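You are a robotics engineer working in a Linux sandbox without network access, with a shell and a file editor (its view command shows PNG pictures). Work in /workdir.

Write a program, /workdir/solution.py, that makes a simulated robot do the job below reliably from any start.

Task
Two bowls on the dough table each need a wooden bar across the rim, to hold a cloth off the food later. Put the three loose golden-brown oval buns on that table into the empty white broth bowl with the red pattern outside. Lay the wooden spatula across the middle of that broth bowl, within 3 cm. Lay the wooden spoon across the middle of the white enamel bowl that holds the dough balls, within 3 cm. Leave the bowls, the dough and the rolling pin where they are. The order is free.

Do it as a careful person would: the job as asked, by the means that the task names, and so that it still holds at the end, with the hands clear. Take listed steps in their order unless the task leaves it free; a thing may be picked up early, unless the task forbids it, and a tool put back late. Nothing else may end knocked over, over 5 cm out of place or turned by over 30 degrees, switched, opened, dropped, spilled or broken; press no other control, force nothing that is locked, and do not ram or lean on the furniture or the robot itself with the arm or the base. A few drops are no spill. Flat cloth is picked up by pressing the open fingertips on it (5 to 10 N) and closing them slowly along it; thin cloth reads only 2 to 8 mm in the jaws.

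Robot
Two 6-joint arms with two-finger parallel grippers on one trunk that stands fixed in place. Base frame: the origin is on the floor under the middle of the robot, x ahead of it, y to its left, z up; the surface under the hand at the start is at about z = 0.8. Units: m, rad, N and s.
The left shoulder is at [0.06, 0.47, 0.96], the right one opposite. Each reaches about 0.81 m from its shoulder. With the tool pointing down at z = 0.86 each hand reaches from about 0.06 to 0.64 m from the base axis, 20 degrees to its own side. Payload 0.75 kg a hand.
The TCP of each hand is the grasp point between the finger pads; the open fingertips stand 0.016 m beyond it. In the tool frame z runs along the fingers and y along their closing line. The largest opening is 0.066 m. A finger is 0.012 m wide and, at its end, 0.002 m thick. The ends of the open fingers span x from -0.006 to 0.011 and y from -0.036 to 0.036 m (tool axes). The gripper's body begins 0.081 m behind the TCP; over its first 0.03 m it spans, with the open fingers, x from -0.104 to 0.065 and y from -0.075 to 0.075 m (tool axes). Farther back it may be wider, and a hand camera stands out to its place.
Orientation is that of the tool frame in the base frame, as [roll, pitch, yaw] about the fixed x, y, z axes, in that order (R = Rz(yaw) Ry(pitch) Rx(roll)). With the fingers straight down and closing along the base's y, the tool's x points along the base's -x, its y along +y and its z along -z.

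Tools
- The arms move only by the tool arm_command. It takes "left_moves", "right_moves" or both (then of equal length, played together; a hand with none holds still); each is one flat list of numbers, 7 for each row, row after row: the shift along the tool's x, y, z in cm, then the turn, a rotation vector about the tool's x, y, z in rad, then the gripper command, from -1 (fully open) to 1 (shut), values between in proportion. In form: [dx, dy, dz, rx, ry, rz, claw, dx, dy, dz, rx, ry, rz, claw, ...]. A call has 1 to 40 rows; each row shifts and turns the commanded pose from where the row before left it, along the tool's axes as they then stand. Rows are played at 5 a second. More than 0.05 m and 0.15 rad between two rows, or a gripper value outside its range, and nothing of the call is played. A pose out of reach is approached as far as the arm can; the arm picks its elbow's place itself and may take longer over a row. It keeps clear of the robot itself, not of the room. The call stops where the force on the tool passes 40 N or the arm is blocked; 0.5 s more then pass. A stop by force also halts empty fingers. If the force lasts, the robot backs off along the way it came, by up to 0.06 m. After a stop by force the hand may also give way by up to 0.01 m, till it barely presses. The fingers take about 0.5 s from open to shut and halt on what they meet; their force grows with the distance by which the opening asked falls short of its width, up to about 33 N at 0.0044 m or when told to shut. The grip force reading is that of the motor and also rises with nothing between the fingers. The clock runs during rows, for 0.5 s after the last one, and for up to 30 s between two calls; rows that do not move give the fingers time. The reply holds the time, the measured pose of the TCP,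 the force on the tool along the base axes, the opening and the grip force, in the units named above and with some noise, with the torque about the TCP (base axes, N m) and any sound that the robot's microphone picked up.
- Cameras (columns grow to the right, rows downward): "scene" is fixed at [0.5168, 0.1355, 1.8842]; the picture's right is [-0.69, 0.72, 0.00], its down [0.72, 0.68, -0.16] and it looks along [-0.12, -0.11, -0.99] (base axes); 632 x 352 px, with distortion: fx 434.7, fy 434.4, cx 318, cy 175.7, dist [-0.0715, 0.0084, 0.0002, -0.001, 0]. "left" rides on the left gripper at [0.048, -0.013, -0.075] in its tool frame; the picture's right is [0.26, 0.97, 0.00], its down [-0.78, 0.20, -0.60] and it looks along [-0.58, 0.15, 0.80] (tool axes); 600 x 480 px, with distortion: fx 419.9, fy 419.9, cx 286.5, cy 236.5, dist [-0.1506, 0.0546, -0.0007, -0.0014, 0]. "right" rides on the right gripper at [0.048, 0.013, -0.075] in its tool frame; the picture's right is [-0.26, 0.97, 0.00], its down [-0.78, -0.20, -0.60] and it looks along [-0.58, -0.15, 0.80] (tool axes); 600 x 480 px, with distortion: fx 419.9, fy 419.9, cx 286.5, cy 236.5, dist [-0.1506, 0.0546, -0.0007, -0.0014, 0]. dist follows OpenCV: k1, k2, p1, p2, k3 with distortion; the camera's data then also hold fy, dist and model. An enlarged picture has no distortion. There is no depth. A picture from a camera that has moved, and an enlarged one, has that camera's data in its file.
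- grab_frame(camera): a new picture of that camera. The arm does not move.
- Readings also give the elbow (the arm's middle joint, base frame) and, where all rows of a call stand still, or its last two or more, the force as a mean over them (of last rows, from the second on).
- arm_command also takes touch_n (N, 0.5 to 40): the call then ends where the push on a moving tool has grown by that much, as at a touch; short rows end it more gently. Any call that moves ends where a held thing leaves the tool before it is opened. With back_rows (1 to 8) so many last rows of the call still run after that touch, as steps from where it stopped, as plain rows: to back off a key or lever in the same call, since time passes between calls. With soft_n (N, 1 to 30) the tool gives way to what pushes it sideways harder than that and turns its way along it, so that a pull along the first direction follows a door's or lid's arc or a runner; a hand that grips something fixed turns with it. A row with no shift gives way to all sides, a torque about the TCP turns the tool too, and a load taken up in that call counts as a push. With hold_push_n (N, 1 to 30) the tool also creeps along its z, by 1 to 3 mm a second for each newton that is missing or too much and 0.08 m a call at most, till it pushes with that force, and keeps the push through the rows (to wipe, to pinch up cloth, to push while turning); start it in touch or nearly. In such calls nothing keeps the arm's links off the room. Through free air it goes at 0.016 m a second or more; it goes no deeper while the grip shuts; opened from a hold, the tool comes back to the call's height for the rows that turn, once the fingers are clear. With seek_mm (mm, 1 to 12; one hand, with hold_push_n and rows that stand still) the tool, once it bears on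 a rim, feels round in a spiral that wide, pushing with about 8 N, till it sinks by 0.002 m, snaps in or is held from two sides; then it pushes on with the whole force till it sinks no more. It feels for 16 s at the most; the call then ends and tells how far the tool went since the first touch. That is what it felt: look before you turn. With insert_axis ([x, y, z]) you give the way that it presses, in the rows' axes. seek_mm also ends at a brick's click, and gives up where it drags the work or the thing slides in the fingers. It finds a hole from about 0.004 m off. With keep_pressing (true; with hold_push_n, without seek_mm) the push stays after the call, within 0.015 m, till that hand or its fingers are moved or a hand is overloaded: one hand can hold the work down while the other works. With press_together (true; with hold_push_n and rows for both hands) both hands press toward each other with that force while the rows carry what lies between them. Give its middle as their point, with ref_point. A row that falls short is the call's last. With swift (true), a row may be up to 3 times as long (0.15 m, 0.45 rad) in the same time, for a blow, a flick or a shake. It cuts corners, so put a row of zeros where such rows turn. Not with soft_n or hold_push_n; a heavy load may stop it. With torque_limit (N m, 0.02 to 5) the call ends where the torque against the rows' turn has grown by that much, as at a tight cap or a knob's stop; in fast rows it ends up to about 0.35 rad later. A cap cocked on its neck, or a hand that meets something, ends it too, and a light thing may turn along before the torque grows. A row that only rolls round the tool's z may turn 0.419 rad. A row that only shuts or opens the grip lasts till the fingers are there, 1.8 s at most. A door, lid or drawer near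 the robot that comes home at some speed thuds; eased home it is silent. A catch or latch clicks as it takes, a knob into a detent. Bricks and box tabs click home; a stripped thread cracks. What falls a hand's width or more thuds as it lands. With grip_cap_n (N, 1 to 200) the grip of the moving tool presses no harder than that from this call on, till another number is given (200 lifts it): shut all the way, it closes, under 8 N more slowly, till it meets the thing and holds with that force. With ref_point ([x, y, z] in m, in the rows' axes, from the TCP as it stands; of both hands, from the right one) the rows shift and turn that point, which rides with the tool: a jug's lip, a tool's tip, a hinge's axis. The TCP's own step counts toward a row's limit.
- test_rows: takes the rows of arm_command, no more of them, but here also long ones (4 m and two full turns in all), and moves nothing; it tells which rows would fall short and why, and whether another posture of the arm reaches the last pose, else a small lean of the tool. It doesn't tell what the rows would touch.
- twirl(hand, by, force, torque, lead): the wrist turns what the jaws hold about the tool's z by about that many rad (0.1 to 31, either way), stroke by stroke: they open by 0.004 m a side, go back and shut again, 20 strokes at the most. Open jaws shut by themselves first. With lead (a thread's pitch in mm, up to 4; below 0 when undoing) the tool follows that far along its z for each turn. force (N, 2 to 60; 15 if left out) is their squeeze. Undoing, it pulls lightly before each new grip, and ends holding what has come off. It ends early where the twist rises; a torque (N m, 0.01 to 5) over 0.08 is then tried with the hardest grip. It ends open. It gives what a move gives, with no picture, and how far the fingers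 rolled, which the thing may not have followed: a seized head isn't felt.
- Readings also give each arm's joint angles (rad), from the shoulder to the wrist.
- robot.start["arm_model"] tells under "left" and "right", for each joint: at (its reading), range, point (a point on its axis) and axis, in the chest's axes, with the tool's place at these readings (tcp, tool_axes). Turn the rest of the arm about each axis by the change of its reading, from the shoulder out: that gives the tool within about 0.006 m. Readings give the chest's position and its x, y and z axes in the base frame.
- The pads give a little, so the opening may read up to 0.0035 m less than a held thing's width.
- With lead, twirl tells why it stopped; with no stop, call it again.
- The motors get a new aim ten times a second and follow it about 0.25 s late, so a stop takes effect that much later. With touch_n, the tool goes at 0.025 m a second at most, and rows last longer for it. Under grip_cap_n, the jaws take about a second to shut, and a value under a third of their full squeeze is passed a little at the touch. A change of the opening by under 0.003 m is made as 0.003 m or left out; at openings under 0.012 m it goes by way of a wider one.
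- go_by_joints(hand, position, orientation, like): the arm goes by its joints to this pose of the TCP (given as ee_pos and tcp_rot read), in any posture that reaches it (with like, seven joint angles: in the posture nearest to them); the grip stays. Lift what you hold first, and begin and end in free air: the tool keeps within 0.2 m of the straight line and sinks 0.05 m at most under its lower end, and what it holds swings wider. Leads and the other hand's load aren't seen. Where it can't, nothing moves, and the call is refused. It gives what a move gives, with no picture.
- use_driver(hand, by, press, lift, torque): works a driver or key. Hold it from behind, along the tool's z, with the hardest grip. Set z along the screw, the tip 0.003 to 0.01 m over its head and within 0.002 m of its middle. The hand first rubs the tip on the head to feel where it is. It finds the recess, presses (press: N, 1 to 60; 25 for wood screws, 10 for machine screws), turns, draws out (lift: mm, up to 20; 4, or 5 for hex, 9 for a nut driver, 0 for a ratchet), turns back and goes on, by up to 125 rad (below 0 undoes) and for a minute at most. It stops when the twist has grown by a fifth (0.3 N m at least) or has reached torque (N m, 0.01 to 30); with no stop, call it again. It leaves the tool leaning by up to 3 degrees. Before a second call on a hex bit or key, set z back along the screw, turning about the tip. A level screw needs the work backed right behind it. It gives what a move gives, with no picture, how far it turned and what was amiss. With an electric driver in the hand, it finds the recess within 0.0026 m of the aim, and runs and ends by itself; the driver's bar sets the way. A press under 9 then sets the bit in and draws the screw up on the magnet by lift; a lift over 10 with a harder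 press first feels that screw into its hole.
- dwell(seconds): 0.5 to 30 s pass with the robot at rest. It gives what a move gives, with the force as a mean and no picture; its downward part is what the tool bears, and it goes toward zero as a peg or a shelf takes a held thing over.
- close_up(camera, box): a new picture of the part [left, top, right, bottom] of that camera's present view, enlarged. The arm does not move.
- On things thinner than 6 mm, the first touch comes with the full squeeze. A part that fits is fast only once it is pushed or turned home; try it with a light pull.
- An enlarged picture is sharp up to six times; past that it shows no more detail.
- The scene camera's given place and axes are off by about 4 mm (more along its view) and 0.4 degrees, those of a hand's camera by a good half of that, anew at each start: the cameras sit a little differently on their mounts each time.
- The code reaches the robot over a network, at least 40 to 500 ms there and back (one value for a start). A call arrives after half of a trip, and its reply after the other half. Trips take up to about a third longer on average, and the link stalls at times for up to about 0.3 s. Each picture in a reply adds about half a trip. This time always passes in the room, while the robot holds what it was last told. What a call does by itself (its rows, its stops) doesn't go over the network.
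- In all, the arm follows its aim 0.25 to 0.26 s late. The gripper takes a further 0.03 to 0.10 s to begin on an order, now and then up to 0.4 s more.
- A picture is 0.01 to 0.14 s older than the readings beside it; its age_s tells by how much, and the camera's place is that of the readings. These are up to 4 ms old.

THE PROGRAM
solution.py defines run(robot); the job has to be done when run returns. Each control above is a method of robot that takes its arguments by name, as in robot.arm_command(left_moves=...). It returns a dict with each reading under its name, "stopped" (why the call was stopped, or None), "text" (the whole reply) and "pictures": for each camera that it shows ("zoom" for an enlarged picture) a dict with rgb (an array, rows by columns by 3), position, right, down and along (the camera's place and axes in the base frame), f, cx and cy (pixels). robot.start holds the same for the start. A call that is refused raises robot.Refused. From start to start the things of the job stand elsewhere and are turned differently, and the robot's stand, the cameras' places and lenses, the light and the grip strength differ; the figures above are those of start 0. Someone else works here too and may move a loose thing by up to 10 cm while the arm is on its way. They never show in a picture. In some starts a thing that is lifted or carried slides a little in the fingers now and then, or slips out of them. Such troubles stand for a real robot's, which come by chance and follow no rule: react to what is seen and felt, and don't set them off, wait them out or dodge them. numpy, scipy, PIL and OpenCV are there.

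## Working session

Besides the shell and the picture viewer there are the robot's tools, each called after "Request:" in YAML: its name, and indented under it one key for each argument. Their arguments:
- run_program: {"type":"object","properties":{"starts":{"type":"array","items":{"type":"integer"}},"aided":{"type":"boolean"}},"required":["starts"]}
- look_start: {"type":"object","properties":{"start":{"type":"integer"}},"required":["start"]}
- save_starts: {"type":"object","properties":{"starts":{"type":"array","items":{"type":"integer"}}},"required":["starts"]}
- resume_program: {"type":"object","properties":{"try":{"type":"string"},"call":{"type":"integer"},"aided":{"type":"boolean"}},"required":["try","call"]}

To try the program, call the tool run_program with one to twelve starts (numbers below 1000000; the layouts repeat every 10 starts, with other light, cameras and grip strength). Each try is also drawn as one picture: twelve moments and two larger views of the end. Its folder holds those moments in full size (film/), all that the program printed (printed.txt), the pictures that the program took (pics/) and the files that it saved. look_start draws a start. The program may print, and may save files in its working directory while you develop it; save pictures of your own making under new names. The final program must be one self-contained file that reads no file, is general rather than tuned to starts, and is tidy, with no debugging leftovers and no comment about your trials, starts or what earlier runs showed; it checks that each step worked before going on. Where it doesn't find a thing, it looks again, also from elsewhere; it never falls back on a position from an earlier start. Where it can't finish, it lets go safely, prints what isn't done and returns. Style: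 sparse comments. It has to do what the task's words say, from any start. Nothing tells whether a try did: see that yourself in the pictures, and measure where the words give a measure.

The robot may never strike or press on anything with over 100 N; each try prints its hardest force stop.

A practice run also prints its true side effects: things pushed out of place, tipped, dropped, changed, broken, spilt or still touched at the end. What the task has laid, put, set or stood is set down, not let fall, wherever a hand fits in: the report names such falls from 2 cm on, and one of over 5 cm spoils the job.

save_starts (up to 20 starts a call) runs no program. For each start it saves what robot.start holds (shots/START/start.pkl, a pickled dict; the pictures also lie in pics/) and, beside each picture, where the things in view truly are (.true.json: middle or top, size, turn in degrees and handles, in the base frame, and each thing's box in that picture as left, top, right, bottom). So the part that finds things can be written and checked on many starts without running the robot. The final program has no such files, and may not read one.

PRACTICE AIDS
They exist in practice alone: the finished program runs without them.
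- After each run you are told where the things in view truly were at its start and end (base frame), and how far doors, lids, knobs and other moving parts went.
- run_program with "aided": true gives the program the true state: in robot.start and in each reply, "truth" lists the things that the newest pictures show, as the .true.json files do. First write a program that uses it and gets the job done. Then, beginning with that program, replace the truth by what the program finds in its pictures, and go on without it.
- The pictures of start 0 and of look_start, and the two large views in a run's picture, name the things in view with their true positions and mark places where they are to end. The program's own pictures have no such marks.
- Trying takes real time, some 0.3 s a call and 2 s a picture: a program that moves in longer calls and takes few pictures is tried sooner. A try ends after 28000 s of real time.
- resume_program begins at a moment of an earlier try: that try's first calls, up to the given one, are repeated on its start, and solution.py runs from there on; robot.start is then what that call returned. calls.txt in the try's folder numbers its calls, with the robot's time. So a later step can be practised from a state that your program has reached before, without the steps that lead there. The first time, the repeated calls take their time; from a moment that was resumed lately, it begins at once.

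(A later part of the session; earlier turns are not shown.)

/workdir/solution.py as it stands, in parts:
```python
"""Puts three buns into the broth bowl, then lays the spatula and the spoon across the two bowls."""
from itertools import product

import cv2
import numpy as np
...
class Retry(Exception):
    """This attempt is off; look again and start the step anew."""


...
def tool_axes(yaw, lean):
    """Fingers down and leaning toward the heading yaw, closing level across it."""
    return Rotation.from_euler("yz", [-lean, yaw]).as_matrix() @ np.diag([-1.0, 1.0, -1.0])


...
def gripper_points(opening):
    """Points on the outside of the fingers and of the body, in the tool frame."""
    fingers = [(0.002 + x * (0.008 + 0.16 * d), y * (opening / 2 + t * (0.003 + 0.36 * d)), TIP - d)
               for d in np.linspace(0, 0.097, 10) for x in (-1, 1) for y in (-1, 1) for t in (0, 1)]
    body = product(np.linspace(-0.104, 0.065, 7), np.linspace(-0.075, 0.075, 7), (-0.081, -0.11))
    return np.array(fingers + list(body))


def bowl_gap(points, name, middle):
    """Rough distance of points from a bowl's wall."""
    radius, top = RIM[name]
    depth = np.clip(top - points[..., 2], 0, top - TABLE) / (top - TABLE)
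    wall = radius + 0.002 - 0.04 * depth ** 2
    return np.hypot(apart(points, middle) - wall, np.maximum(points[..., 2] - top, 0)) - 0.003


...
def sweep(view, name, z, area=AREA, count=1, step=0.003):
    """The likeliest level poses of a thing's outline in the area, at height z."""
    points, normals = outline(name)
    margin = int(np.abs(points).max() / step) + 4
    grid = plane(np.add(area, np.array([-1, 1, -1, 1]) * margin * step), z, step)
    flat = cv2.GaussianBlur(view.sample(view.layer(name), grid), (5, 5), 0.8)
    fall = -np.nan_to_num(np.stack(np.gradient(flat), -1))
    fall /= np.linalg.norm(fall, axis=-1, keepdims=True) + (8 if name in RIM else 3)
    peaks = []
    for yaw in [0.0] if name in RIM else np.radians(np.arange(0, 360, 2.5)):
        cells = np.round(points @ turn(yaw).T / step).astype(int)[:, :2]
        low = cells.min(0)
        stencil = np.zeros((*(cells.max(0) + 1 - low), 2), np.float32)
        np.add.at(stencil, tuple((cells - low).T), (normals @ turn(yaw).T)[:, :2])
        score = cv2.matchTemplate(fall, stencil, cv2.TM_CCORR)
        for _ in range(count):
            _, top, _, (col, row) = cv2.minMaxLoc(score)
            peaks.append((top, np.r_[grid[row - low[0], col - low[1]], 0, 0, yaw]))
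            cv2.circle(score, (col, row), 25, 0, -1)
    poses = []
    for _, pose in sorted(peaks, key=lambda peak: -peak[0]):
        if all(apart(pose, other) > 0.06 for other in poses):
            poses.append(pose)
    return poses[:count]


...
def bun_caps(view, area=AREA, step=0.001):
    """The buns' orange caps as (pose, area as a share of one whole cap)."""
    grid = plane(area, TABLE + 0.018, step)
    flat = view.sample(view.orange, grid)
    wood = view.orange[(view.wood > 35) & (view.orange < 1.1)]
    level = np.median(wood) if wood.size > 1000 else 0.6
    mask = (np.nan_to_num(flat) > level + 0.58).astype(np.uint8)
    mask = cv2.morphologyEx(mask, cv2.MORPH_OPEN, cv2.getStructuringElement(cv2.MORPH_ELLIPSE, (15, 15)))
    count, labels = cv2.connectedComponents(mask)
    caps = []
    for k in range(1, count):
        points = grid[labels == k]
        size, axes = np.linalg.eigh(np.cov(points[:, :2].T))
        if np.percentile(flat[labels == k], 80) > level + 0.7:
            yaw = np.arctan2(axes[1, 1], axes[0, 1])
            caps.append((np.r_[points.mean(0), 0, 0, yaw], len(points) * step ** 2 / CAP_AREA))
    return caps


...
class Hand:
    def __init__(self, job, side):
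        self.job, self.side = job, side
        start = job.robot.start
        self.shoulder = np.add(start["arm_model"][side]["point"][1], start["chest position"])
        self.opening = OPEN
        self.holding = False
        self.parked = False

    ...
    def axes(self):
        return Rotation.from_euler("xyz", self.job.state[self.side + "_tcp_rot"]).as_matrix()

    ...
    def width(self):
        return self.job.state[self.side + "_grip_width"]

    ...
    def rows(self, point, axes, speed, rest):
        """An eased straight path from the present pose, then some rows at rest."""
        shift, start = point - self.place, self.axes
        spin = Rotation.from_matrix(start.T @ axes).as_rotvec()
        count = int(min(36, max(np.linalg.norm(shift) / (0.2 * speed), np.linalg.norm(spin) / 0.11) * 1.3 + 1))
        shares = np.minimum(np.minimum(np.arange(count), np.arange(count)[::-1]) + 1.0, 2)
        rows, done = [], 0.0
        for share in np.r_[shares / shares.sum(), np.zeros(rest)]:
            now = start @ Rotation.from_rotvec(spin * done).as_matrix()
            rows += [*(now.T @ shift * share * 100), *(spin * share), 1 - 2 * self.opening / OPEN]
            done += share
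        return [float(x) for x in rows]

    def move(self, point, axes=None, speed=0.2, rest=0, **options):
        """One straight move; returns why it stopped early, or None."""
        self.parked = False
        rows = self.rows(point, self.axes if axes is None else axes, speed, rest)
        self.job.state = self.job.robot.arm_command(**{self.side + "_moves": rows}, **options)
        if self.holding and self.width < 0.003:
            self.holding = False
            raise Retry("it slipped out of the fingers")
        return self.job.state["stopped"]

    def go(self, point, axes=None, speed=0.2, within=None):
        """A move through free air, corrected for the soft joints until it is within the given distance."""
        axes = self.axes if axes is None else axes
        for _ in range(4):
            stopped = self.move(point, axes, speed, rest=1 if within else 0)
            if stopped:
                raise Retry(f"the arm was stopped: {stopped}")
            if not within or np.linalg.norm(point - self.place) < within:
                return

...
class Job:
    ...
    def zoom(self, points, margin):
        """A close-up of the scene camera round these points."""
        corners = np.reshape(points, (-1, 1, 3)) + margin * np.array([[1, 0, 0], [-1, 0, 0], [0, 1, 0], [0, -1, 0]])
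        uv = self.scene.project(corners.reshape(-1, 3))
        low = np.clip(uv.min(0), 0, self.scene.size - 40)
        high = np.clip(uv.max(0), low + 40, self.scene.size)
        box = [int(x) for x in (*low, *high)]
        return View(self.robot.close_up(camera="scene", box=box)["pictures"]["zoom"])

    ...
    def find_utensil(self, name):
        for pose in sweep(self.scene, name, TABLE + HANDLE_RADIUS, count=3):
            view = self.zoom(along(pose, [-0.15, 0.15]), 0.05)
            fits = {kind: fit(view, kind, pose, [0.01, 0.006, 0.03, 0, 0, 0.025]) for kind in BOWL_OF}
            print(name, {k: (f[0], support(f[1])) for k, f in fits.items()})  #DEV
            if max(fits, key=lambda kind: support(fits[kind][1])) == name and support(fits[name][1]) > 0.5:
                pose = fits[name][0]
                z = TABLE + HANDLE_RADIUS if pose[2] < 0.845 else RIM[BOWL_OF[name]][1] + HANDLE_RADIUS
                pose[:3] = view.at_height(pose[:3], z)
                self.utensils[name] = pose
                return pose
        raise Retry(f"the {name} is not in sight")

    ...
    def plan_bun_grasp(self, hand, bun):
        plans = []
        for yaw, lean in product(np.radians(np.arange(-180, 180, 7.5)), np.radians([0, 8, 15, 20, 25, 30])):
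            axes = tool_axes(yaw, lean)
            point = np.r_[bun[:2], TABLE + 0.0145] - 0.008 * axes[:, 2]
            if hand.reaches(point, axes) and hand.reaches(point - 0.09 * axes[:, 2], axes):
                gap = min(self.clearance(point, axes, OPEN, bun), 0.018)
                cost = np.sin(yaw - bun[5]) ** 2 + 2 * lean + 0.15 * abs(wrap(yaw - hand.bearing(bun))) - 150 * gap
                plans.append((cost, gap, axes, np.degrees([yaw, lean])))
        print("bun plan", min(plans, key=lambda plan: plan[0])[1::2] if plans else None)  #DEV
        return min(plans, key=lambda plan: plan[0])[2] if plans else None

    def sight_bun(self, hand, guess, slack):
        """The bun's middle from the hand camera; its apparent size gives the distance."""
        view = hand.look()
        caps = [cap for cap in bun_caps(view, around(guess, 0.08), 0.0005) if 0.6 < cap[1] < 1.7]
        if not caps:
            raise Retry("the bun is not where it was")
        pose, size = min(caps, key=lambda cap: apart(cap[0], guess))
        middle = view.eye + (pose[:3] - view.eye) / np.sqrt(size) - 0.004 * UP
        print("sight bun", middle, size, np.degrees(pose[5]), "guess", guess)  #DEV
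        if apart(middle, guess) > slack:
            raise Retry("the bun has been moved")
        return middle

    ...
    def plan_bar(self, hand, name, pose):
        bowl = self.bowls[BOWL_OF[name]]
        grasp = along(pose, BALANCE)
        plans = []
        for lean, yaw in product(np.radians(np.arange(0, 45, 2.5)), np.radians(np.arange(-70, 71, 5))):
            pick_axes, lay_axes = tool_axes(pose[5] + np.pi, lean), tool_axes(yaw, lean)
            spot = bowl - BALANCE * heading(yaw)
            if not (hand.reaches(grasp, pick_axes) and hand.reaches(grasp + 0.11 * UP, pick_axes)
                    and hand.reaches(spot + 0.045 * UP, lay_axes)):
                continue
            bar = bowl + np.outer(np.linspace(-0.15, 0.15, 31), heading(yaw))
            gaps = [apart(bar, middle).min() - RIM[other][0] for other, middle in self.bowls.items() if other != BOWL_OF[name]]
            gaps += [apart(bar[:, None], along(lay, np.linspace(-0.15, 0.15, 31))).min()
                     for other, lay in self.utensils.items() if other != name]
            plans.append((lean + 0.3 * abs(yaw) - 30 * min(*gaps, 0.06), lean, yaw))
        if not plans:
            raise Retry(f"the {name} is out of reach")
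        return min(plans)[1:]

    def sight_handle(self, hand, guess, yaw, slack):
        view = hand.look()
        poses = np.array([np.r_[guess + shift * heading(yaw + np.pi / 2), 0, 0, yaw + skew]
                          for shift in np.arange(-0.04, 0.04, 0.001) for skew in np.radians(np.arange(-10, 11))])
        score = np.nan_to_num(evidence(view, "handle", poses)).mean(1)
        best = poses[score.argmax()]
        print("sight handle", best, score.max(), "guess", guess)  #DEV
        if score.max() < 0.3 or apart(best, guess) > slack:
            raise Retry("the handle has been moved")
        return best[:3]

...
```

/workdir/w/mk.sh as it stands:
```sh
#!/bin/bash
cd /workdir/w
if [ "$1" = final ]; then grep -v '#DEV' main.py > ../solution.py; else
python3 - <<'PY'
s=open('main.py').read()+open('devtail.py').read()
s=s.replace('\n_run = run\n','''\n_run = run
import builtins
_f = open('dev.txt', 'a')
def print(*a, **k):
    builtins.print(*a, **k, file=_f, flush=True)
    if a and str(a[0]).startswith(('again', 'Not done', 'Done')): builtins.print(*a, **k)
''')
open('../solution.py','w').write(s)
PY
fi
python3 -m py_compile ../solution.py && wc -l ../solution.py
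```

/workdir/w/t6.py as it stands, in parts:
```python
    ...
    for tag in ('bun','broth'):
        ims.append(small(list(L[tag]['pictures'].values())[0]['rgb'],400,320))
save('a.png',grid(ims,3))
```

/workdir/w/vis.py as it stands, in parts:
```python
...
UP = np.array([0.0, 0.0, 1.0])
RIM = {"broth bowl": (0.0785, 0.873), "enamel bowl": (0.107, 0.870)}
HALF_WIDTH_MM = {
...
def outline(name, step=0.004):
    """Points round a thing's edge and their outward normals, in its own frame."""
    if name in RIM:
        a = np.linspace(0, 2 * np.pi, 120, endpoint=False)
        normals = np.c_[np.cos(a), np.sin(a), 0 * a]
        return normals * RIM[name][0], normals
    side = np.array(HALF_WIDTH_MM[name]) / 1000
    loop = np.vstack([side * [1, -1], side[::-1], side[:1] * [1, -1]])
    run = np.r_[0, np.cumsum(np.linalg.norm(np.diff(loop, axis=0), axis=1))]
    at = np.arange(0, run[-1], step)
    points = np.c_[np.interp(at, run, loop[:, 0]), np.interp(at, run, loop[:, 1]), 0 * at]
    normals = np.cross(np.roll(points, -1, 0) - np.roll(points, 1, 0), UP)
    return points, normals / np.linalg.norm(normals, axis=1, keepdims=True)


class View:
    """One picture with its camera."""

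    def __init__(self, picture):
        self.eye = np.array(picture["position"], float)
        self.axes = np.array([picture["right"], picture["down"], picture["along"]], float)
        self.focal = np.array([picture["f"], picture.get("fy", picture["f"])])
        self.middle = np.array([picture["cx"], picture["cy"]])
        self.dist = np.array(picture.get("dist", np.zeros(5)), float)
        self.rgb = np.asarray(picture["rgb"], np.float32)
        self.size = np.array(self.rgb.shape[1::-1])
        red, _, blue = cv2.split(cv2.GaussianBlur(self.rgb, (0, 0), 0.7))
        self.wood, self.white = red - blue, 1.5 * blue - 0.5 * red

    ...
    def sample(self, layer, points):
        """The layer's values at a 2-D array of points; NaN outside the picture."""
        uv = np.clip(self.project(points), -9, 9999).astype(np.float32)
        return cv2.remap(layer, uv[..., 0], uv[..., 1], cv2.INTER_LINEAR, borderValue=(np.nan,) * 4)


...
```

View /workdir/w/a.png

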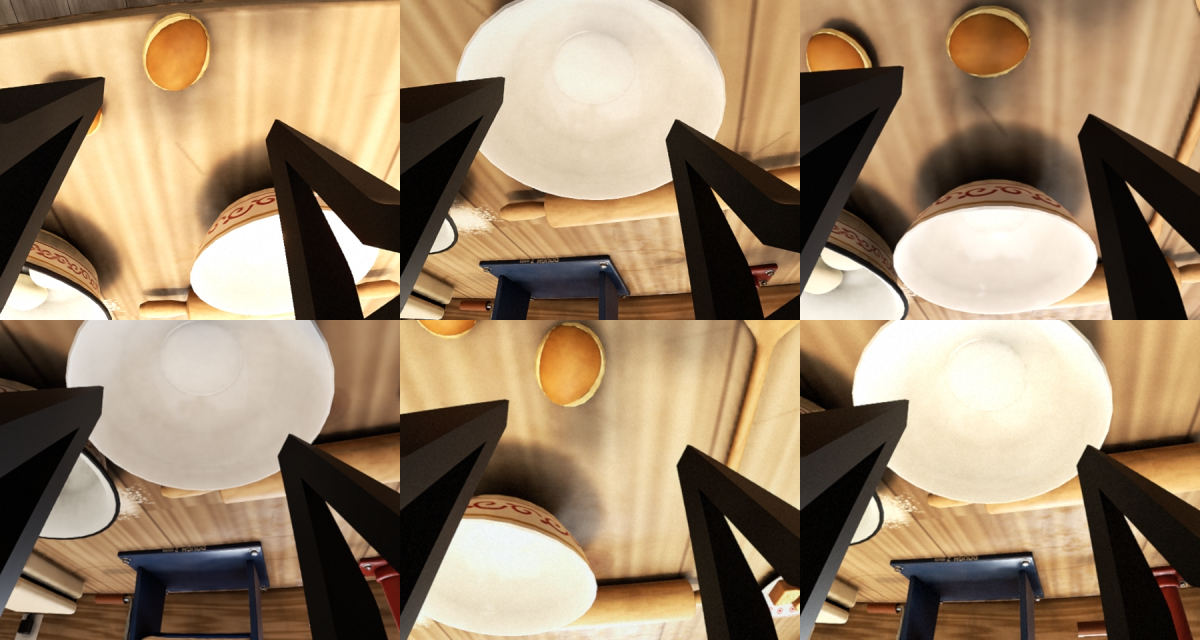

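```bash
cd /workdir/w; cp main.py old_main.py; cat > main.py <<'E'
"""Puts three buns into the broth bowl, then lays the spatula and the spoon across the two bowls.

Places are reckoned as the scene camera sees them; the hand cameras tell how far the arms are off from that.
"""
from collections import namedtuple
from itertools import product

import cv2
import numpy as np
from scipy.spatial.transform import Rotation

TABLE = 0.80
AREA = (0.22, 0.80, -0.66, 0.66)
UP = np.array([0.0, 0.0, 1.0])

BROTH, ENAMEL = "broth bowl", "enamel bowl"
RIM = {BROTH: (0.0785, 0.873), ENAMEL: (0.107, 0.870)}  # radius, height
BOWL_OF = {"spatula": BROTH, "spoon": ENAMEL}
HALF_WIDTH_MM = {  # along the utensil, from the handle's end to the head
    "spoon": [(-150, 2), (-147, 5.8), (-60, 5.8), (60, 5.1), (66, 6.5), (75, 15), (82, 20), (95, 23.5),
              (110, 24.4), (125, 22.7), (136, 18.5), (145, 11), (149.5, 2)],
    "spatula": [(-149, 2), (-145, 7.5), (-135, 9.5), (-125, 8.7), (-113, 6), (0, 5.3), (71, 5.3), (79, 9),
                (99, 29), (144, 29.5), (147.5, 15), (148.5, 1)],
    "handle": [(-45, 5.3), (45, 5.3)],
}
HALF_LENGTH = 0.15
HANDLE_RADIUS = 0.006
BALANCE = 0.028  # from a utensil's middle toward its head
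HEAD_INWARD = {"spatula": 0.007, "spoon": 0.003}  # the rim bears the head, not the neck
BUNS = 3
BUN_HALF = np.array([0.0245, 0.0195, 0.0145])
CAP_AREA = 1.25e-3
BUN_GRIP_N = 4.5

OPEN = 0.066
TIP = 0.016
WRIST = 0.2
REACH = 0.56  # shoulder to wrist, well short of the stretched arm
SLACK = 0.02  # lost in the joints when they turn from lowering to lifting
CARRY = 0.917

Plan = namedtuple("Plan", "cost hand point axes")


class Retry(Exception):
    """This attempt is off; look again and start the step anew."""


# Geometry

def turn(yaw):
    return Rotation.from_euler("z", yaw).as_matrix()


def heading(yaw):
    return np.array([np.cos(yaw), np.sin(yaw), 0.0])


def wrap(angle):
    return (angle + np.pi) % (2 * np.pi) - np.pi


def apart(a, b):
    return np.linalg.norm(np.asarray(a)[..., :2] - np.asarray(b)[..., :2], axis=-1)


def degrees(first, last, step):
    return np.radians(np.arange(first, last + step / 2, step))


def tool_axes(yaw, lean):
    """Fingers down and leaning toward the heading yaw, closing level across it."""
    return Rotation.from_euler("yz", [-lean, yaw]).as_matrix() @ np.diag([-1.0, 1.0, -1.0])


def frame(pose):
    return Rotation.from_euler("xyz", pose[3:]).as_matrix()


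def along(pose, offsets):
    return pose[:3] + np.multiply.outer(offsets, frame(pose)[:, 0])


def length_of(pose):
    return along(pose, np.linspace(-HALF_LENGTH, HALF_LENGTH, 31))


def around(point, half):
    return point[0] - half, point[0] + half, point[1] - half, point[1] + half


def plane(area, z, step):
    x, y = np.meshgrid(np.arange(*area[:2], step), np.arange(*area[2:], step), indexing="ij")
    return np.stack([x, y, np.full_like(x, z)], -1)


def outline(name, step=0.004):
    """Points round a thing's edge and their outward normals, in its own frame."""
    if name in RIM:
        normals = np.array([heading(yaw) for yaw in degrees(0, 357, 3)])
        return normals * RIM[name][0], normals
    side = np.array(HALF_WIDTH_MM[name]) / 1000
    loop = np.vstack([side * [1, -1], side[::-1], side[:1] * [1, -1]])
    run = np.r_[0, np.cumsum(np.linalg.norm(np.diff(loop, axis=0), axis=1))]
    at = np.arange(0, run[-1], step)
    points = np.c_[np.interp(at, run, loop[:, 0]), np.interp(at, run, loop[:, 1]), 0 * at]
    normals = np.cross(np.roll(points, -1, 0) - np.roll(points, 1, 0), UP)
    return points, normals / np.linalg.norm(normals, axis=1, keepdims=True)


def gripper_points(opening):
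    """Points on the outside of the fingers and of the body, in the tool frame."""
    fingers = [(0.002 + x * (0.008 + 0.16 * d), y * (opening / 2 + t * (0.003 + 0.36 * d)), TIP - d)
               for d in np.linspace(0, 0.097, 10) for x in (-1, 1) for y in (-1, 1) for t in (0, 1)]
    body = product(np.linspace(-0.104, 0.065, 7), np.linspace(-0.075, 0.075, 7), (-0.081, -0.11))
    return np.array(fingers + list(body))


def bun_underside():
    return np.array([BUN_HALF * (np.sin(tilt) * heading(yaw) - np.cos(tilt) * UP)
                     for tilt, yaw in product(degrees(15, 90, 25), degrees(0, 330, 30))])


def bowl_gap(points, name, middle):
    """Rough distance of points from a bowl's wall."""
    radius, top = RIM[name]
    depth = np.clip(top - points[..., 2], 0, top - TABLE) / (top - TABLE)
    wall = radius + 0.002 - 0.04 * depth ** 2
    return np.hypot(apart(points, middle) - wall, np.maximum(points[..., 2] - top, 0)) - 0.003


def broth_floor(radius):
    """The height of the broth bowl's inside at this distance from its middle."""
    return TABLE + 0.008 + 0.065 * np.clip((radius - 0.028) / 0.048, 0, 1) ** 1.6


# Seeing

class View:
    """One picture with its camera."""

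    def __init__(self, picture, offset=0.0):
        self.eye = np.array(picture["position"], float) - offset
        self.axes = np.array([picture["right"], picture["down"], picture["along"]], float)
        self.focal = np.array([picture["f"], picture.get("fy", picture["f"])])
        self.middle = np.array([picture["cx"], picture["cy"]])
        self.dist = np.array(picture.get("dist", np.zeros(5)), float)
        self.rgb = cv2.GaussianBlur(np.asarray(picture["rgb"], np.float32), (0, 0), 0.7)
        self.size = np.array(self.rgb.shape[1::-1])
        red, green, blue = cv2.split(self.rgb)
        self.wood = red - blue
        self.white = 1.5 * blue - 0.5 * red
        self.orange = np.log((red + 15) ** 2 / ((green + 15) * (blue + 15)))

    def project(self, points):
        q = (np.asarray(points, float) - self.eye) @ self.axes.T
        xy = q[..., :2] / np.maximum(q[..., 2:], 1e-3)
        x, y = xy[..., 0], xy[..., 1]
        r2 = np.minimum(x * x + y * y, 2.0)
        k1, k2, p1, p2, k3 = self.dist
        k = 1 + r2 * (k1 + r2 * (k2 + r2 * k3))
        bent = [x * k + 2 * p1 * x * y + p2 * (r2 + 2 * x * x), y * k + p1 * (r2 + 2 * y * y) + 2 * p2 * x * y]
        return np.stack(bent, -1) * self.focal + self.middle

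    def sample(self, layer, points):
        """The layer's values at a 2-D array of points; NaN outside the picture."""
        uv = np.clip(self.project(points), -9, 9999).astype(np.float32)
        return cv2.remap(layer, uv[..., 0], uv[..., 1], cv2.INTER_LINEAR, borderValue=(np.nan,) * 3)

    def at_height(self, point, z):
        return self.eye + (point - self.eye) * (z - self.eye[2]) / (point[2] - self.eye[2])


def sweep(view, name, z, area=AREA, count=1, step=0.003):
    """The likeliest level poses of a thing's outline in the area, at height z."""
    points, normals = outline(name)
    margin = int(np.abs(points).max() / step) + 4
    grid = plane(np.add(area, np.array([-1, 1, -1, 1]) * margin * step), z, step)
    flat = cv2.GaussianBlur(view.sample(view.white if name in RIM else view.wood, grid), (5, 5), 0.8)
    fall = -np.nan_to_num(np.stack(np.gradient(flat), -1))
    fall /= np.linalg.norm(fall, axis=-1, keepdims=True) + (8 if name in RIM else 3)
    inner = grid[margin:-margin, margin:-margin]
    peaks = []
    for yaw in [0.0] if name in RIM else degrees(0, 357.5, 2.5):
        cells = np.round(points @ turn(yaw).T / step).astype(int)[:, :2]
        low = cells.min(0)
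        stencil = np.zeros((*(cells.max(0) + 1 - low), 2), np.float32)
        np.add.at(stencil, tuple((cells - low).T), (normals @ turn(yaw).T)[:, :2])
        score = cv2.matchTemplate(fall, stencil, cv2.TM_CCORR)[margin + low[0]:, margin + low[1]:]
        score = score[:inner.shape[0], :inner.shape[1]].copy()
        for _ in range(count):
            _, top, _, (col, row) = cv2.minMaxLoc(score)
            peaks.append((top, np.r_[inner[row, col], 0, 0, yaw]))
            cv2.circle(score, (col, row), 25, -1e3, -1)
    poses = []
    for _, pose in sorted(peaks, key=lambda peak: -peak[0]):
        if all(apart(pose, other) > 0.06 for other in poses):
            poses.append(pose)
    return poses[:count]


def support(view, name, poses, gap=0.0025):
    """For each pose, the share of the thing's outline that edges in the picture bear out."""
    points, normals = outline(name)
    turns = Rotation.from_euler("xyz", poses[:, 3:]).as_matrix().transpose(0, 2, 1)
    inner, outer = (view.sample(view.rgb, (points + side * gap * normals) @ turns + poses[:, None, :3])
                    for side in (-1, 1))
    step = inner - outer
    if name in RIM:
        edge = (1.5 * step[..., 2] - 0.5 * step[..., 0]) / 50
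    else:
        grain = np.linalg.norm(inner - np.roll(inner, 1, axis=1), axis=-1)
        edge = np.maximum((step[..., 0] - step[..., 2]) / 20, (np.linalg.norm(step, axis=-1) - grain) / 25)
    dark = (inner[..., 0] < 120) & (inner[..., 0] - inner[..., 2] < 30)
    return np.where(dark, 0, np.nan_to_num(np.tanh(edge))).mean(1)


def fit(view, name, pose, spread):
    """Refines a pose within the given spread along and about its own axes; returns it with its support."""
    spread = np.array(spread, float)
    step = np.array([0.003] * 3 + [0.02] * 3)
    for gap in (0.0035, 0.0025, 0.002):
        counts = np.ceil(spread / step - 1e-6)
        moves = np.array(list(product(*[np.arange(-n, n + 1) for n in counts]))) * step
        poses = pose + np.c_[moves[:, :3] @ frame(pose).T, moves[:, 3:]]
        score = support(view, name, poses, gap)
        pose = poses[score.argmax()]
        spread, step = np.minimum(spread, step), step / 3
    return pose, score.max()


def bun_caps(view, area=AREA, step=0.001):
    """The buns' orange caps as (pose, area as a share of one whole cap)."""
    grid = plane(area, TABLE + 0.018, step)
    flat = view.sample(view.orange, grid)
    wood = view.orange[(view.wood > 35) & (view.orange < 1.1)]
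    level = np.median(wood) if wood.size > 1000 else 0.6
    mask = (np.nan_to_num(flat) > level + 0.58).astype(np.uint8)
    mask = cv2.morphologyEx(mask, cv2.MORPH_OPEN, cv2.getStructuringElement(cv2.MORPH_ELLIPSE, (15, 15)))
    count, labels = cv2.connectedComponents(mask)
    caps = []
    for k in range(1, count):
        points = grid[labels == k]
        _, axes = np.linalg.eigh(np.cov(points[:, :2].T))
        if np.percentile(flat[labels == k], 80) > level + 0.7:
            yaw = np.arctan2(axes[1, 1], axes[0, 1])
            caps.append((np.r_[points.mean(0), 0, 0, yaw], len(points) * step ** 2 / CAP_AREA))
    return caps


class Filling:
    """What lies in the broth bowl, as heights round its middle."""
    STEP, HALF = 0.001, 0.08

    def __init__(self, view, bowl):
        grid = plane(around(bowl, self.HALF), TABLE + 0.028, self.STEP)
        radius = apart(grid, bowl)
        seen = apart(grid, view.at_height(bowl, TABLE + 0.028)) < RIM[BROTH][0] - 0.002
        mask = ((view.sample(view.orange, grid) > 0.6) & seen & (radius < 0.07)).astype(np.uint8)
        mask = cv2.morphologyEx(mask, cv2.MORPH_OPEN, np.ones((5, 5)))
        self.cover = mask.sum() * self.STEP ** 2 / (np.pi * BUN_HALF[0] * BUN_HALF[1])
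        self.count = int(np.searchsorted([0.3, 1.35, 2.15], self.cover))
        inward = np.minimum(cv2.distanceTransform(mask, cv2.DIST_L2, 3) * self.STEP / BUN_HALF[1], 1)
        dome = BUN_HALF[2] * (1 + np.sqrt(1 - (1 - inward) ** 2))
        self.tops = np.where(mask, broth_floor(radius - 0.012) + dome, 0)

    def height(self, offsets, margin):
        cells = np.clip((offsets[..., :2] + self.HALF) / self.STEP, 0, len(self.tops) - 2).astype(int)
        return np.maximum(self.tops[cells[..., 0], cells[..., 1]], broth_floor(apart(offsets, 0 * UP) + margin))


# Moving

class Hand:
    def __init__(self, job, side):
        self.job, self.side = job, side
        start = job.robot.start
        self.shoulder = np.add(start["arm_model"][side]["point"][1], start["chest position"])
        self.opening = OPEN
        self.least_width = 0.0  # of what it holds
        self.taken_at = None
        self.parked = False

    @property
    def place(self):
        return np.array(self.job.state[self.side + "_ee_pos"]) - self.job.offset

    @property
    def axes(self):
        return Rotation.from_euler("xyz", self.job.state[self.side + "_tcp_rot"]).as_matrix()

    @property
    def width(self):
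        return self.job.state[self.side + "_grip_width"]

    def bearing(self, point):
        return np.arctan2(*(point[:2] - self.shoulder[:2])[::-1])

    def reaches(self, axes, *points):
        for point in points:
            wrist = point - WRIST * axes[:, 2]
            twist = wrap(np.arctan2(-axes[0, 1], axes[1, 1]) - self.bearing(wrist))
            if np.linalg.norm(wrist - self.shoulder) > REACH or apart(wrist, self.shoulder) < 0.15 or abs(twist) > 1.7:
                return False
        return True

    def rows(self, point, axes, speed, rest):
        """An eased straight path from the present pose, then some rows at rest."""
        shift, start = point - self.place, self.axes
        spin = Rotation.from_matrix(start.T @ axes).as_rotvec()
        count = int(min(36, max(np.linalg.norm(shift) / (0.2 * speed), np.linalg.norm(spin) / 0.11) * 1.3 + 1))
        shares = np.minimum(np.minimum(np.arange(count), np.arange(count)[::-1]) + 1.0, 2)
        rows, done = [], 0.0
        for share in np.r_[shares / shares.sum(), np.zeros(rest)]:
            now = start @ Rotation.from_rotvec(spin * done).as_matrix()
            rows += [*(now.T @ shift * share * 100), *(spin * share), 1 - 2 * self.opening / OPEN]
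            done += share
        return [float(x) for x in rows]

    def go(self, point, axes=None, speed=0.2, rest=0, **options):
        self.parked = False
        rows = self.rows(point, self.axes if axes is None else axes, speed, rest)
        self.job.state = self.job.robot.arm_command(**{self.side + "_moves": rows}, **options)
        stopped = self.job.state["stopped"]
        if self.taken_at and (self.width < self.least_width or "left the tool" in (stopped or "")):
            self.taken_at = None
            raise Retry("it slipped out of the fingers")
        if stopped:
            raise Retry(f"the arm was stopped: {stopped}")

    def rise(self, point, speed=0.1):
        axes = self.axes
        self.go(point + SLACK * UP, axes, speed)
        for _ in range(2):
            if self.place[2] < point[2] - 0.006:
                self.go(point, axes, speed)

    def sink(self, point, axes, speed=0.1, within=0.003):
        """Down to a point and never back up, so that the joints' slack stays on one side."""
        for _ in range(4):
            self.go(np.r_[point[:2], min(point[2], self.place[2])], axes, speed)
            if apart(self.place, point) < within and self.place[2] < point[2] + within:
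                return

    def lower(self, z, step=0.004):
        """Straight down in short steps, to z or until the hand no longer follows; tells whether it met something."""
        lag = 0.0
        while self.place[2] > z + 0.001:
            before = self.place
            drop = min(step, before[2] - z)
            self.go(before - drop * UP, speed=0.03)
            lag = 0.5 * lag + drop - (before[2] - self.place[2])
            if lag > 0.8 * step:
                self.go(self.place + lag * UP, speed=0.03)
                return True
        return False

    def take(self, newtons, least_width):
        self.opening = 0.0
        self.go(self.place, rest=4, grip_cap_n=newtons)
        if self.width < least_width:
            raise Retry("the fingers missed it")
        self.least_width, self.taken_at = least_width, (self.place, self.axes)

    def release(self, extra):
        self.taken_at = None
        self.opening = min(OPEN, self.width + extra)
        self.go(self.place, rest=2)
        self.rise(self.place - 0.08 * self.axes[:, 2])

    def put_back(self):
        point, axes = self.taken_at
        self.rise(np.r_[self.place[:2], max(CARRY, self.place[2])])
        self.go(np.r_[point[:2], CARRY], axes, 0.12)
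        self.sink(point + 0.02 * UP, axes)
        self.lower(point[2], 0.003)
        self.release(0.02)

    def park(self):
        if self.parked:
            return
        if self.place[2] < 0.94:
            self.rise(np.r_[self.place[:2], 0.95] - 0.03 * heading(self.bearing(self.place)), 0.15)
        sign = np.sign(self.shoulder[1])
        self.opening = OPEN
        self.go(self.shoulder + [0.07, -0.17 * sign, 0.1], tool_axes(-0.9 * sign, 0))
        self.parked = True

    def look(self):
        return View(self.job.robot.grab_frame(camera=self.side)["pictures"][self.side], self.job.offset)


# The job

class Job:
    def __init__(self, robot):
        self.robot, self.state = robot, robot.start
        self.offset, self.offsets = np.zeros(3), []
        self.hands = [Hand(self, "left"), Hand(self, "right")]
        self.scene = View(robot.start["pictures"]["scene"])
        self.bowls, self.utensils, self.buns = {}, {}, []

    def look(self):
        return View(self.robot.grab_frame(camera="scene")["pictures"]["scene"])

    def zoom(self, points, margin):
        """A close-up of the scene camera round these points."""
        corners = np.reshape(points, (-1, 1, 3)) + margin * np.array([heading(yaw) for yaw in degrees(0, 315, 45)])
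        uv = self.scene.project(corners.reshape(-1, 3))
        low = np.clip(uv.min(0), 0, self.scene.size - 40)
        high = np.clip(uv.max(0), low + 40, self.scene.size)
        box = [int(x) for x in (*low, *high)]
        return View(self.robot.close_up(camera="scene", box=box)["pictures"]["zoom"])

    def survey(self):
        for hand in self.hands:
            hand.park()
        self.scene = self.look()
        for name, (_, top) in RIM.items():
            pose, share = fit(self.scene, name, sweep(self.scene, name, top)[0], [0.004, 0.004, 0, 0, 0, 0])
            print("bowl", name, pose[:3], share)  #DEV
            self.bowls[name] = pose[:3]
        self.buns = [pose for pose, size in bun_caps(self.scene) if 0.55 < size < 1.6
                     and apart(self.scene.at_height(pose[:3], RIM[BROTH][1]), self.bowls[BROTH]) > RIM[BROTH][0]]
        print("buns", *[bun[[0, 1, 5]] for bun in self.buns])  #DEV

    def bowl_stayed(self, name):
        """Checks a bowl's place by what the arm leaves visible of its rim, and updates it if it has been moved."""
        view, old = self.look(), np.r_[self.bowls[name], 0, 0, 0]
        _, old_share = fit(view, name, old, [0.004, 0.004, 0, 0, 0, 0])
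        pose, share = fit(view, name, sweep(view, name, old[2], around(old, 0.13))[0], [0.004, 0.004, 0, 0, 0, 0])
        print("bowl check", pose[:3], share, "old", old[:3], old_share)  #DEV
        if apart(pose, old) > 0.008 and share > max(0.25, 1.4 * old_share):
            self.bowls[name] = pose[:3]
            return False
        return True

    def clearance(self, point, axes, opening, spare=None):
        """The least gap between the gripper and the things round it, bar the spared one."""
        points = point + gripper_points(opening) @ axes.T
        gaps = [bowl_gap(points, name, middle).min() for name, middle in self.bowls.items()]
        for bun in self.buns:
            if spare is None or apart(bun, spare) > 0.02:
                gaps.append(np.linalg.norm(points - bun[:3], axis=1).min() - BUN_HALF[0])
        return min(gaps)

    # Buns

    def plan_bun_grasp(self, hand, bun):
        plans = []
        for yaw, lean in product(degrees(-180, 172.5, 7.5), degrees(0, 35, 5)):
            axes = tool_axes(yaw, lean)
            point = np.r_[bun[:2], TABLE + BUN_HALF[2]] - 0.006 * axes[:, 2]
            if hand.reaches(axes, point, point - 0.13 * axes[:, 2]):
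                gap = min(self.clearance(point, axes, OPEN, bun), 0.018)
                cost = np.sin(yaw - bun[5]) ** 2 + 2 * lean + 0.15 * abs(wrap(yaw - hand.bearing(bun))) - 150 * gap
                plans.append((cost, gap, yaw, lean, Plan(cost, hand, point, axes)))
        print("bun plan", bun, hand.side, min(plans)[:2] if plans else None, np.degrees(min(plans)[2:4]) if plans else None)  #DEV
        return min(plans)[-1] if plans else None

    def sight_bun(self, hand, guess, slack):
        """The bun's middle from the hand camera; its apparent size gives the distance."""
        view = hand.look()
        caps = [cap for cap in bun_caps(view, around(guess, 0.08), 0.0005) if 0.6 < cap[1] < 1.7]
        if not caps:
            raise Retry("the bun is not where it was")
        pose, size = min(caps, key=lambda cap: apart(cap[0], guess))
        middle = view.eye + (pose[:3] - view.eye) / np.sqrt(size) - 0.004 * UP
        print("sight bun", middle, size, np.degrees(pose[5]), "guess", guess, "offset", self.offset)  #DEV
        if apart(middle, guess) > slack:
            raise Retry("the bun has been moved")
        return np.r_[middle[:2], guess[2]]

    def pick_bun(self, plan, bun):
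        hand, axes, way = plan.hand, plan.axes, plan.axes[:, 2]
        middle = np.r_[bun[:2], TABLE + BUN_HALF[2]]
        hand.opening = OPEN
        hand.go(middle - 0.13 * way + 0.02 * UP, axes)
        hand.sink(middle - 0.09 * way, axes, within=0.008)
        middle = self.sight_bun(hand, middle, 0.04)
        hand.sink(middle - 0.045 * way, axes, within=0.004)
        middle = self.sight_bun(hand, middle, 0.012)
        point = middle - 0.006 * way - 0.002 * axes[:, 0]
        hand.sink(point + 0.012 * UP, axes, 0.06)
        hand.lower(point[2], 0.006)
        hand.look()  #DEV
        hand.take(BUN_GRIP_N, 0.022)
        if apart(middle, bun) + np.linalg.norm(self.offset) < 0.04:
            self.offsets.append(self.offset + np.r_[middle[:2] - bun[:2], 0])
            self.offset = np.mean(self.offsets, axis=0)
        hand.rise(hand.place - way * (CARRY - hand.place[2]) / -way[2])

    def plan_serving(self, hand, filling):
        """The pose, relative to the broth bowl, that sets the held bun lowest and leaves room for the rest."""
        bowl = self.bowls[BROTH]
        bearing = hand.bearing(bowl)
        spots = plane(around(0 * UP, 0.032), 0.0, 0.004).reshape(-1, 3)
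        plans = []
        for twist, lean in product(degrees(-75, 75, 15), degrees(0, 30, 5)):
            axes = tool_axes(bearing + twist, lean)
            way = axes[:, 2]
            load = bun_underside() @ turn(bearing + twist).T
            gripper = gripper_points(hand.width + 0.012) @ axes.T - 0.006 * way
            z = np.maximum((filling.height(spots[:, None] + load, 0.0) - load[:, 2]).max(1),
                           (filling.height(spots[:, None] + gripper, 0.008) - gripper[:, 2]).max(1))
            room = 0.5 * np.minimum(apart(spots, 0 * UP), 0.02) if filling.count < BUNS - 1 else 0.0
            costs = z - room + 0.01 * lean + 0.002 * abs(twist)
            for k in np.argsort(costs)[:40]:
                point = spots[k] + (z[k] - bowl[2]) * UP - 0.006 * way
                if hand.reaches(axes, bowl + point + 0.03 * UP, bowl + point - 0.1 * way):
                    plans.append((costs[k], len(plans), twist, lean, Plan(costs[k], hand, point, axes)))
                    break
        if not plans:
            raise Retry("the broth bowl is out of reach")
        print("serve plan", min(plans)[-1].point, np.degrees(min(plans)[2:4]), "cover", filling.cover)  #DEV
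        return min(plans)[-1]

    def carry_bun(self, hand, point, axes):
        """Level to the point, round the bowl of dough rather than over it."""
        path = np.linspace(hand.place, point, 21)
        near = path[apart(path, self.bowls[ENAMEL]).argmin()]
        gap = apart(near, self.bowls[ENAMEL])
        if gap < 0.145 and min(apart(near, hand.place), apart(near, point)) > 0.04:
            hand.go(near + np.r_[near[:2] - self.bowls[ENAMEL][:2], 0] * (0.155 / gap - 1), speed=0.12)
        hand.go(point, axes, 0.12)

    def serve_bun(self, hand, filling):
        for _ in range(4):
            plan = self.plan_serving(hand, filling)
            point, way = self.bowls[BROTH] + plan.point, plan.axes[:, 2]
            brink = np.r_[point[:2], max(point[2] + 0.012, TABLE + 0.06)]
            entry = brink + way * (CARRY - brink[2]) / way[2]
            self.carry_bun(hand, entry, plan.axes)
            hand.sink(entry - 0.012 * UP, plan.axes, within=0.006)
            if self.bowl_stayed(BROTH):
                break
            hand.rise(np.r_[hand.place[:2], CARRY])
        else:
            raise Retry("the broth bowl keeps moving")
        hand.look()  #DEV
        hand.sink(brink, plan.axes, 0.06)
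        met = hand.lower(point[2] + 0.002, 0.003)
        print("lowered", met, hand.place - point)  #DEV
        hand.look()  #DEV
        hand.release(0.012)

    def bun_step(self):
        """Serves one more bun; true when all are in the bowl."""
        filling = Filling(self.zoom(self.bowls[BROTH], 0.1), self.bowls[BROTH])
        print("filling", filling.cover)  #DEV
        if not self.buns:
            return True
        hand = self.hands[0]
        bun = min(self.buns, key=lambda pose: apart(pose, hand.shoulder))
        caps = [pose for pose, size in bun_caps(self.zoom(bun[:3], 0.1), around(bun, 0.04)) if 0.55 < size < 1.6]
        bun = min(caps + [bun] * (not caps), key=lambda pose: apart(pose, bun))
        plan = self.plan_bun_grasp(hand, bun)
        if not plan:
            raise Retry("the bun is out of reach")
        self.pick_bun(plan, bun)
        self.serve_bun(hand, filling)

    # Utensils

    def find_utensil(self, name):
        guesses = sweep(self.scene, name, TABLE + HANDLE_RADIUS, count=3)
        for bowl, middle in self.bowls.items():
            guesses += sweep(self.scene, name, RIM[bowl][1] + HANDLE_RADIUS, around(middle, 0.07))
        guesses = [fit(self.scene, name, pose, [0.006, 0.003, 0, 0, 0, 0.02]) for pose in guesses]
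        for guess, _ in sorted(guesses, key=lambda guess: -guess[1]):
            view = self.zoom(length_of(guess), 0.05)
            fits = {kind: fit(view, kind, guess, [0.012, 0.006, 0, 0, 0, 0.04]) for kind in BOWL_OF}
            print("find", name, guess[[0, 1, 2, 5]], _, {k: (f[0][[0, 1, 5]], round(float(f[1]), 2)) for k, f in fits.items()})  #DEV
            pose, share = fits[name]
            if share > 0.7 and share == max(share for _, share in fits.values()):
                self.utensils[name] = pose
                return pose
        raise Retry(f"the {name} is not in sight")

    def plan_bar(self, name, pose):
        """Plans to take the utensil and to lay it; the second one's point is relative to the bowl."""
        bowl = self.bowls[BOWL_OF[name]]
        grasp = along(pose, BALANCE)
        others = [length_of(lay) for other, lay in self.utensils.items() if other != name]
        plans = []
        for hand, flip, lean in product(self.hands, (np.pi, 0.0), degrees(0, 37.5, 2.5)):
            axes = tool_axes(pose[5] + flip, lean)
            point = grasp - 0.011 * axes[:, 2]
            if not hand.reaches(axes, point, point + 0.03 * UP, point - 0.13 * axes[:, 2]):
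                continue
            gap = min(self.clearance(point, axes, 0.045), 0.012)
            for yaw in degrees(-100, 100, 5):
                lay_axes = tool_axes(yaw, lean)
                spot = (BALANCE - HEAD_INWARD[name]) * heading(yaw - flip) + HANDLE_RADIUS * UP
                if not hand.reaches(lay_axes, bowl + spot + 0.04 * UP - 0.011 * lay_axes[:, 2]):
                    continue
                bar = length_of(np.r_[bowl, 0, 0, yaw])
                gaps = [apart(bar, middle).min() - RIM[other][0]
                        for other, middle in self.bowls.items() if other != BOWL_OF[name]]
                gaps += [apart(bar[:, None], other).min() for other in others]
                cost = lean + 0.3 * abs(wrap(yaw - pose[5] - flip)) - 30 * min(*gaps, 0.06) - 150 * gap
                plans.append((cost, len(plans), lean, yaw, Plan(cost, hand, grasp, axes), Plan(cost, hand, spot, lay_axes)))
        if not plans:
            raise Retry(f"the {name} is out of reach")
        print("bar plan", np.degrees(min(plans)[2:4]))  #DEV
        return min(plans)[-2:]

    def sight_handle(self, hand, guess, yaw, slack):
        pose, share = fit(hand.look(), "handle", np.r_[guess, 0, 0, yaw], [0, 0.04, 0, 0, 0, 0.18])
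        print("sight handle", pose[[0, 1, 2, 5]], share, "guess", guess, "offset", self.offset)  #DEV
        if share < 0.4 or apart(pose, guess) > slack:
            raise Retry("the handle is not where it was")
        return pose[:3]

    def pick_utensil(self, plan, pose):
        """Takes the utensil; returns the way from the handle to the TCP."""
        hand, axes, way, grasp = plan.hand, plan.axes, plan.axes[:, 2], plan.point
        hand.opening = 0.045
        hand.go(grasp - 0.13 * way + 0.03 * UP, axes)
        hand.sink(grasp - 0.08 * way, axes, within=0.008)
        grasp = self.sight_handle(hand, grasp, pose[5], 0.03)
        hand.sink(grasp - 0.045 * way, axes, within=0.004)
        grasp = self.sight_handle(hand, grasp, pose[5], 0.008)
        point = grasp - 0.011 * way - 0.003 * axes[:, 0]
        hand.sink(point + 0.012 * UP, axes, 0.06)
        met = hand.lower(point[2] - (0.008 if grasp[2] < TABLE + 0.02 else 0.0))
        print("lowered", met, hand.place - point)  #DEV
        hand.look()  #DEV
        hand.take(200, 0.004)
        held = hand.place - grasp
        hand.rise(hand.place - way * (CARRY + 0.015 - hand.place[2]) / -way[2])
        hand.look()  #DEV
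        return held

    def lay(self, name, plan, held):
        hand, bowl = plan.hand, BOWL_OF[name]
        for _ in range(4):
            point = self.bowls[bowl] + plan.point + held
            hand.go(np.r_[point[:2], CARRY + 0.01], plan.axes, 0.12)
            hand.sink(point + 0.025 * UP, plan.axes, within=0.004)
            if self.bowl_stayed(bowl):
                break
            hand.rise(np.r_[hand.place[:2], CARRY + 0.015])
        else:
            raise Retry(f"the {bowl} keeps moving")
        hand.look()  #DEV
        hand.sink(point + 0.012 * UP, plan.axes, 0.06)
        met = hand.lower(point[2] - 0.005, 0.003)
        print("lowered", met, hand.place - point)  #DEV
        hand.look()  #DEV
        hand.release(0.028)

    def utensil_step(self, name):
        """Lays the utensil unless it lies right already; true if it does."""
        pose = self.find_utensil(name)
        if pose[2] > TABLE + 0.05 and apart(pose, self.bowls[BOWL_OF[name]]) < 0.022:
            return True
        pick, lay = self.plan_bar(name, pose)
        held = self.pick_utensil(pick, pose)
        self.lay(name, lay, lay.axes @ pick.axes.T @ held)

    # The whole

    def let_go(self):
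        for hand in self.hands:
            if hand.taken_at:
                hand.put_back()
            elif not hand.parked and hand.opening == 0:
                hand.release(0.03)

    def repeat(self, step, times, *arguments):
        for _ in range(times):
            try:
                self.let_go()
                self.survey()
                if step(*arguments):
                    return True
            except (Retry, self.robot.Refused) as why:
                print("again:", why)
        return False

    def work(self):
        done = {"buns": self.repeat(self.bun_step, 10)}
        for name in BOWL_OF:
            done[name] = self.repeat(self.utensil_step, 6, name)
        self.repeat(lambda: True, 2)
        left = [name for name in done if not done[name]]
        print("Not done: " + ", ".join(left) if left else "Done.")


def run(robot):
    Job(robot).work()
E
cat > devtail.py <<'E'


_run = run
class _Log:
    def __init__(s, robot):
        s.r, s.start, s.Refused, s.n = robot, robot.start, robot.Refused, 0
        s.last = {}
    def __getattr__(s, name):
        def call(**k):
            r = getattr(s.r, name)(**k); s.n += 1
            if name == 'arm_command':
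                for h in ('left', 'right'):
                    if h + '_moves' in k:
                        m = np.reshape(k[h + '_moves'], (-1, 7))
                        print(f"  #{s.n} t={r['t']} {h[0]} n={len(m)} d={np.linalg.norm(m[:, :3].sum(0)) * 10:.0f}", np.array(r[h + '_ee_pos']), 'F', r[h + '_contact_force'],
                              'w', r[h + '_grip_width'], r[h + '_grip_force'], {a: b for a, b in k.items() if 'moves' not in a} or '', r['stopped'] or '',
                              *[l for l in r['text'].split('\n') if 'sound' in l or 'hear' in l or 'short' in l])
            else:
                print(f"  #{s.n} {name} {k.get('camera', '')}")
            for i, t in enumerate(r.get('truth', [])):
                if t['name'] in ('baursak', 'wooden spoon', 'wooden spatula', 'broth bowl', 'enamel bowl') and name != 'arm_command':
                    key = (t['name'], tuple(t['centre']))
                    if key not in s.last:
                        s.last[key] = 1
                        print('      TRUTH', t['name'], t['centre'], t.get('yaw'), 'tilt', t.get('tilt'), t.get('foot_top_z'))
            return r
        return call
def run(robot):
    np.set_printoptions(precision=4, suppress=True, linewidth=250, legacy='1.25')
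    _run(_Log(robot))
E
./mk.sh
cat > t7.py <<'E'
from pv import *
import pickle,time
class R:
    Refused=Exception
    def __init__(s,k): s.start=pickle.load(open(f'../shots/{k}/start.pkl','rb'))
for k in range(10):
    r=R(k); j=M.Job(r)
    T=json.load(open(glob.glob(f'../shots/{k}/pics/*scene.true.json')[0])); T=T if isinstance(T,list) else T.get('things',T)
    for t in T:
        if t['name'] in M.RIM: j.bowls[t['name']]=np.r_[t['centre'][:2],M.RIM[t['name']][1]]
        if t['name']=='baursak': j.buns.append(np.r_[t['centre'],0,0,np.radians(t['yaw'])])
    t0=time.time()
    for b in j.buns: j.plan_bun_grasp(j.hands[0],b)
    j.state=dict(j.state,left_grip_width=0.04)
    j.plan_serving(j.hands[0],M.Filling(j.scene,j.bowls[M.BROTH]+[0,0,0]))
    j.buns=[]
    for n in M.BOWL_OF:
        t=[t for t in T if t['name']=='wooden '+n][0]
        j.plan_bar(n,np.r_[t['centre'],0,0,np.pi])
    print(k,'time',time.time()-t0)
E
python3 t7.py | sed 's/  */ /g; s/\(\.[0-9][0-9][0-9]\)[0-9]*/\1/g' | paste - - - - - - - | sed 's/bun plan//g; s/0\. 0\. //g;s/0.814//g; s/left//g' | cut -c1-330
```

```text
727 ../solution.py
 [ 0.321 0.209  -0.174]  (-2.613, 0.018) [-15. 0.]	 [ 0.366 0.  -0.610]  (-2.034, 0.018) [-67.5 10. ]	 [0.373 0.066  0.017]  (-2.000, 0.018) [-135. 0.]	serve plan [ 0.011 -0.007 -0.038] [0. 5.] cover 0.0	bar plan [0. 0.]	bar plan [20. 15.]	0 time 0.508
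 [0.349 0.148  2.705]  (-2.645, 0.018) [-30. 0.]	 [ 0.422 -0.046  -0.541]  (-1.768, 0.018) [-37.5 25. ]	 [ 0.381 0.065  -2.111]  (-2.520, 0.018) [-120. 0.]	serve plan [ 0.008 -0.004 -0.041] [0. 0.] cover 0.0	bar plan [0. 0.]	bar plan [30. 20.]	1 time 0.490
 [0.335 0.154  1.658]  (-2.402, 0.018) [-52.5 0. ]	 [ 0.312 -0.144  1.204]  (-1.291, 0.018) [-90. 35.]	 [0.338 0.057  0.069]  (-2.548, 0.018) [0. 0.]	serve plan [ 0.003 -0.003 -0.042] [0. 5.] cover 0.0	bar plan [0. 0.]	bar plan [20. 15.]	2 time 0.497
 [0.389 0.261  2.705]  (-2.685, 0.018) [-30. 0.]	 [0.355 0.03  0.104]  (-2.367, 0.018) [0. 5.]	 [0.403 0.139  0.610]  (-2.498, 0.018) [30. 0.]	serve plan [ 0.007 -0.003 -0.041] [0. 5.] cover 0.0	bar plan [0. 0.]	bar plan [37.5 30. ]	3 time 0.511
 [ 0.405 0.182  -0.244]  (-2.537, 0.018) [0. 0.]	 [0.34 0.049  1.570]  (-2.614, 0.018) [-82.5 0. ]	 [ 0.357 0.115  -3.002]  (-2.215, 0.018) [-142.5 0. ]	serve plan [ 0.010 -0.006 -0.038] [ 0. 20.] cover 0.0	bar plan [20. 0.]	bar plan [22.5 10. ]	4 time 0.520
 [ 0.328 0.182  -0.767]  (-2.694, 0.018) [-45. 0.]	 [ 0.325 -0.095  -1.675]  (-1.901, 0.018) [-82.5 20. ]	 [ 0.351 0.102  -0.471]  (-2.640, 0.018) [-30. 0.]	serve plan [ 0.011 -0.007 -0.038] [0. 5.] cover 0.0	bar plan [0. 0.]	bar plan [20. 15.]	5 time 0.486
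 [ 0.323 0.166  -2.949]  (-2.548, 0.018) [7.5 0. ]	 [ 0.311 -0.054  0.052]  (-1.951, 0.018) [-15. 15.]	 [ 0.347 0.04  -1.535]  (-2.622, 0.018) [-82.5 0. ]	serve plan [ 0.007 -0.003 -0.041] [15. 10.] cover 0.0	bar plan [7.5 0. ]	bar plan [12.5 5. ]	6 time 0.537
 [ 0.369 0.216  -1.378]  (-2.602, 0.018) [-75. 0.]	 [ 0.417 -0.049  -2.426]  (-0.866, 0.018) [-30. 25.]	 [0.392 0.141  2.897]  (-2.585, 0.018) [-30. 0.]	serve plan [ 0.007 -0.003 -0.041] [0. 5.] cover 0.0	bar plan [0. 0.]	bar plan [37.5 30. ]	7 time 0.493
 [0.35 0.146  0.087]  (-2.566, 0.018) [0. 0.]	 [ 0.43 -0.014  -1.483]  (-1.271, 0.018) [-30. 20.]	 [0.427 0.255  1.466]  (-2.057, 0.018) [-45. 0.]	serve plan [ 0.007 -0.003 -0.041] [ 0. 10.] cover 0.0	bar plan [2.5 0. ]	bar plan [37.5 30. ]	8 time 0.472
 [0.411 0.176  0.733]  (-2.425, 0.018) [22.5 0. ]	 [ 0.416 -0.1  -0.942]  (-1.419, 0.018) [-45. 35.]	 [0.403 0.086  2.635]  (-2.651, 0.018) [-30. 0.]	serve plan [ 0.003 -0.003 -0.042] [-15. 10.] cover 0.0	bar plan [10. 0.]	bar plan [30. 20.]	9 time 0.468
```

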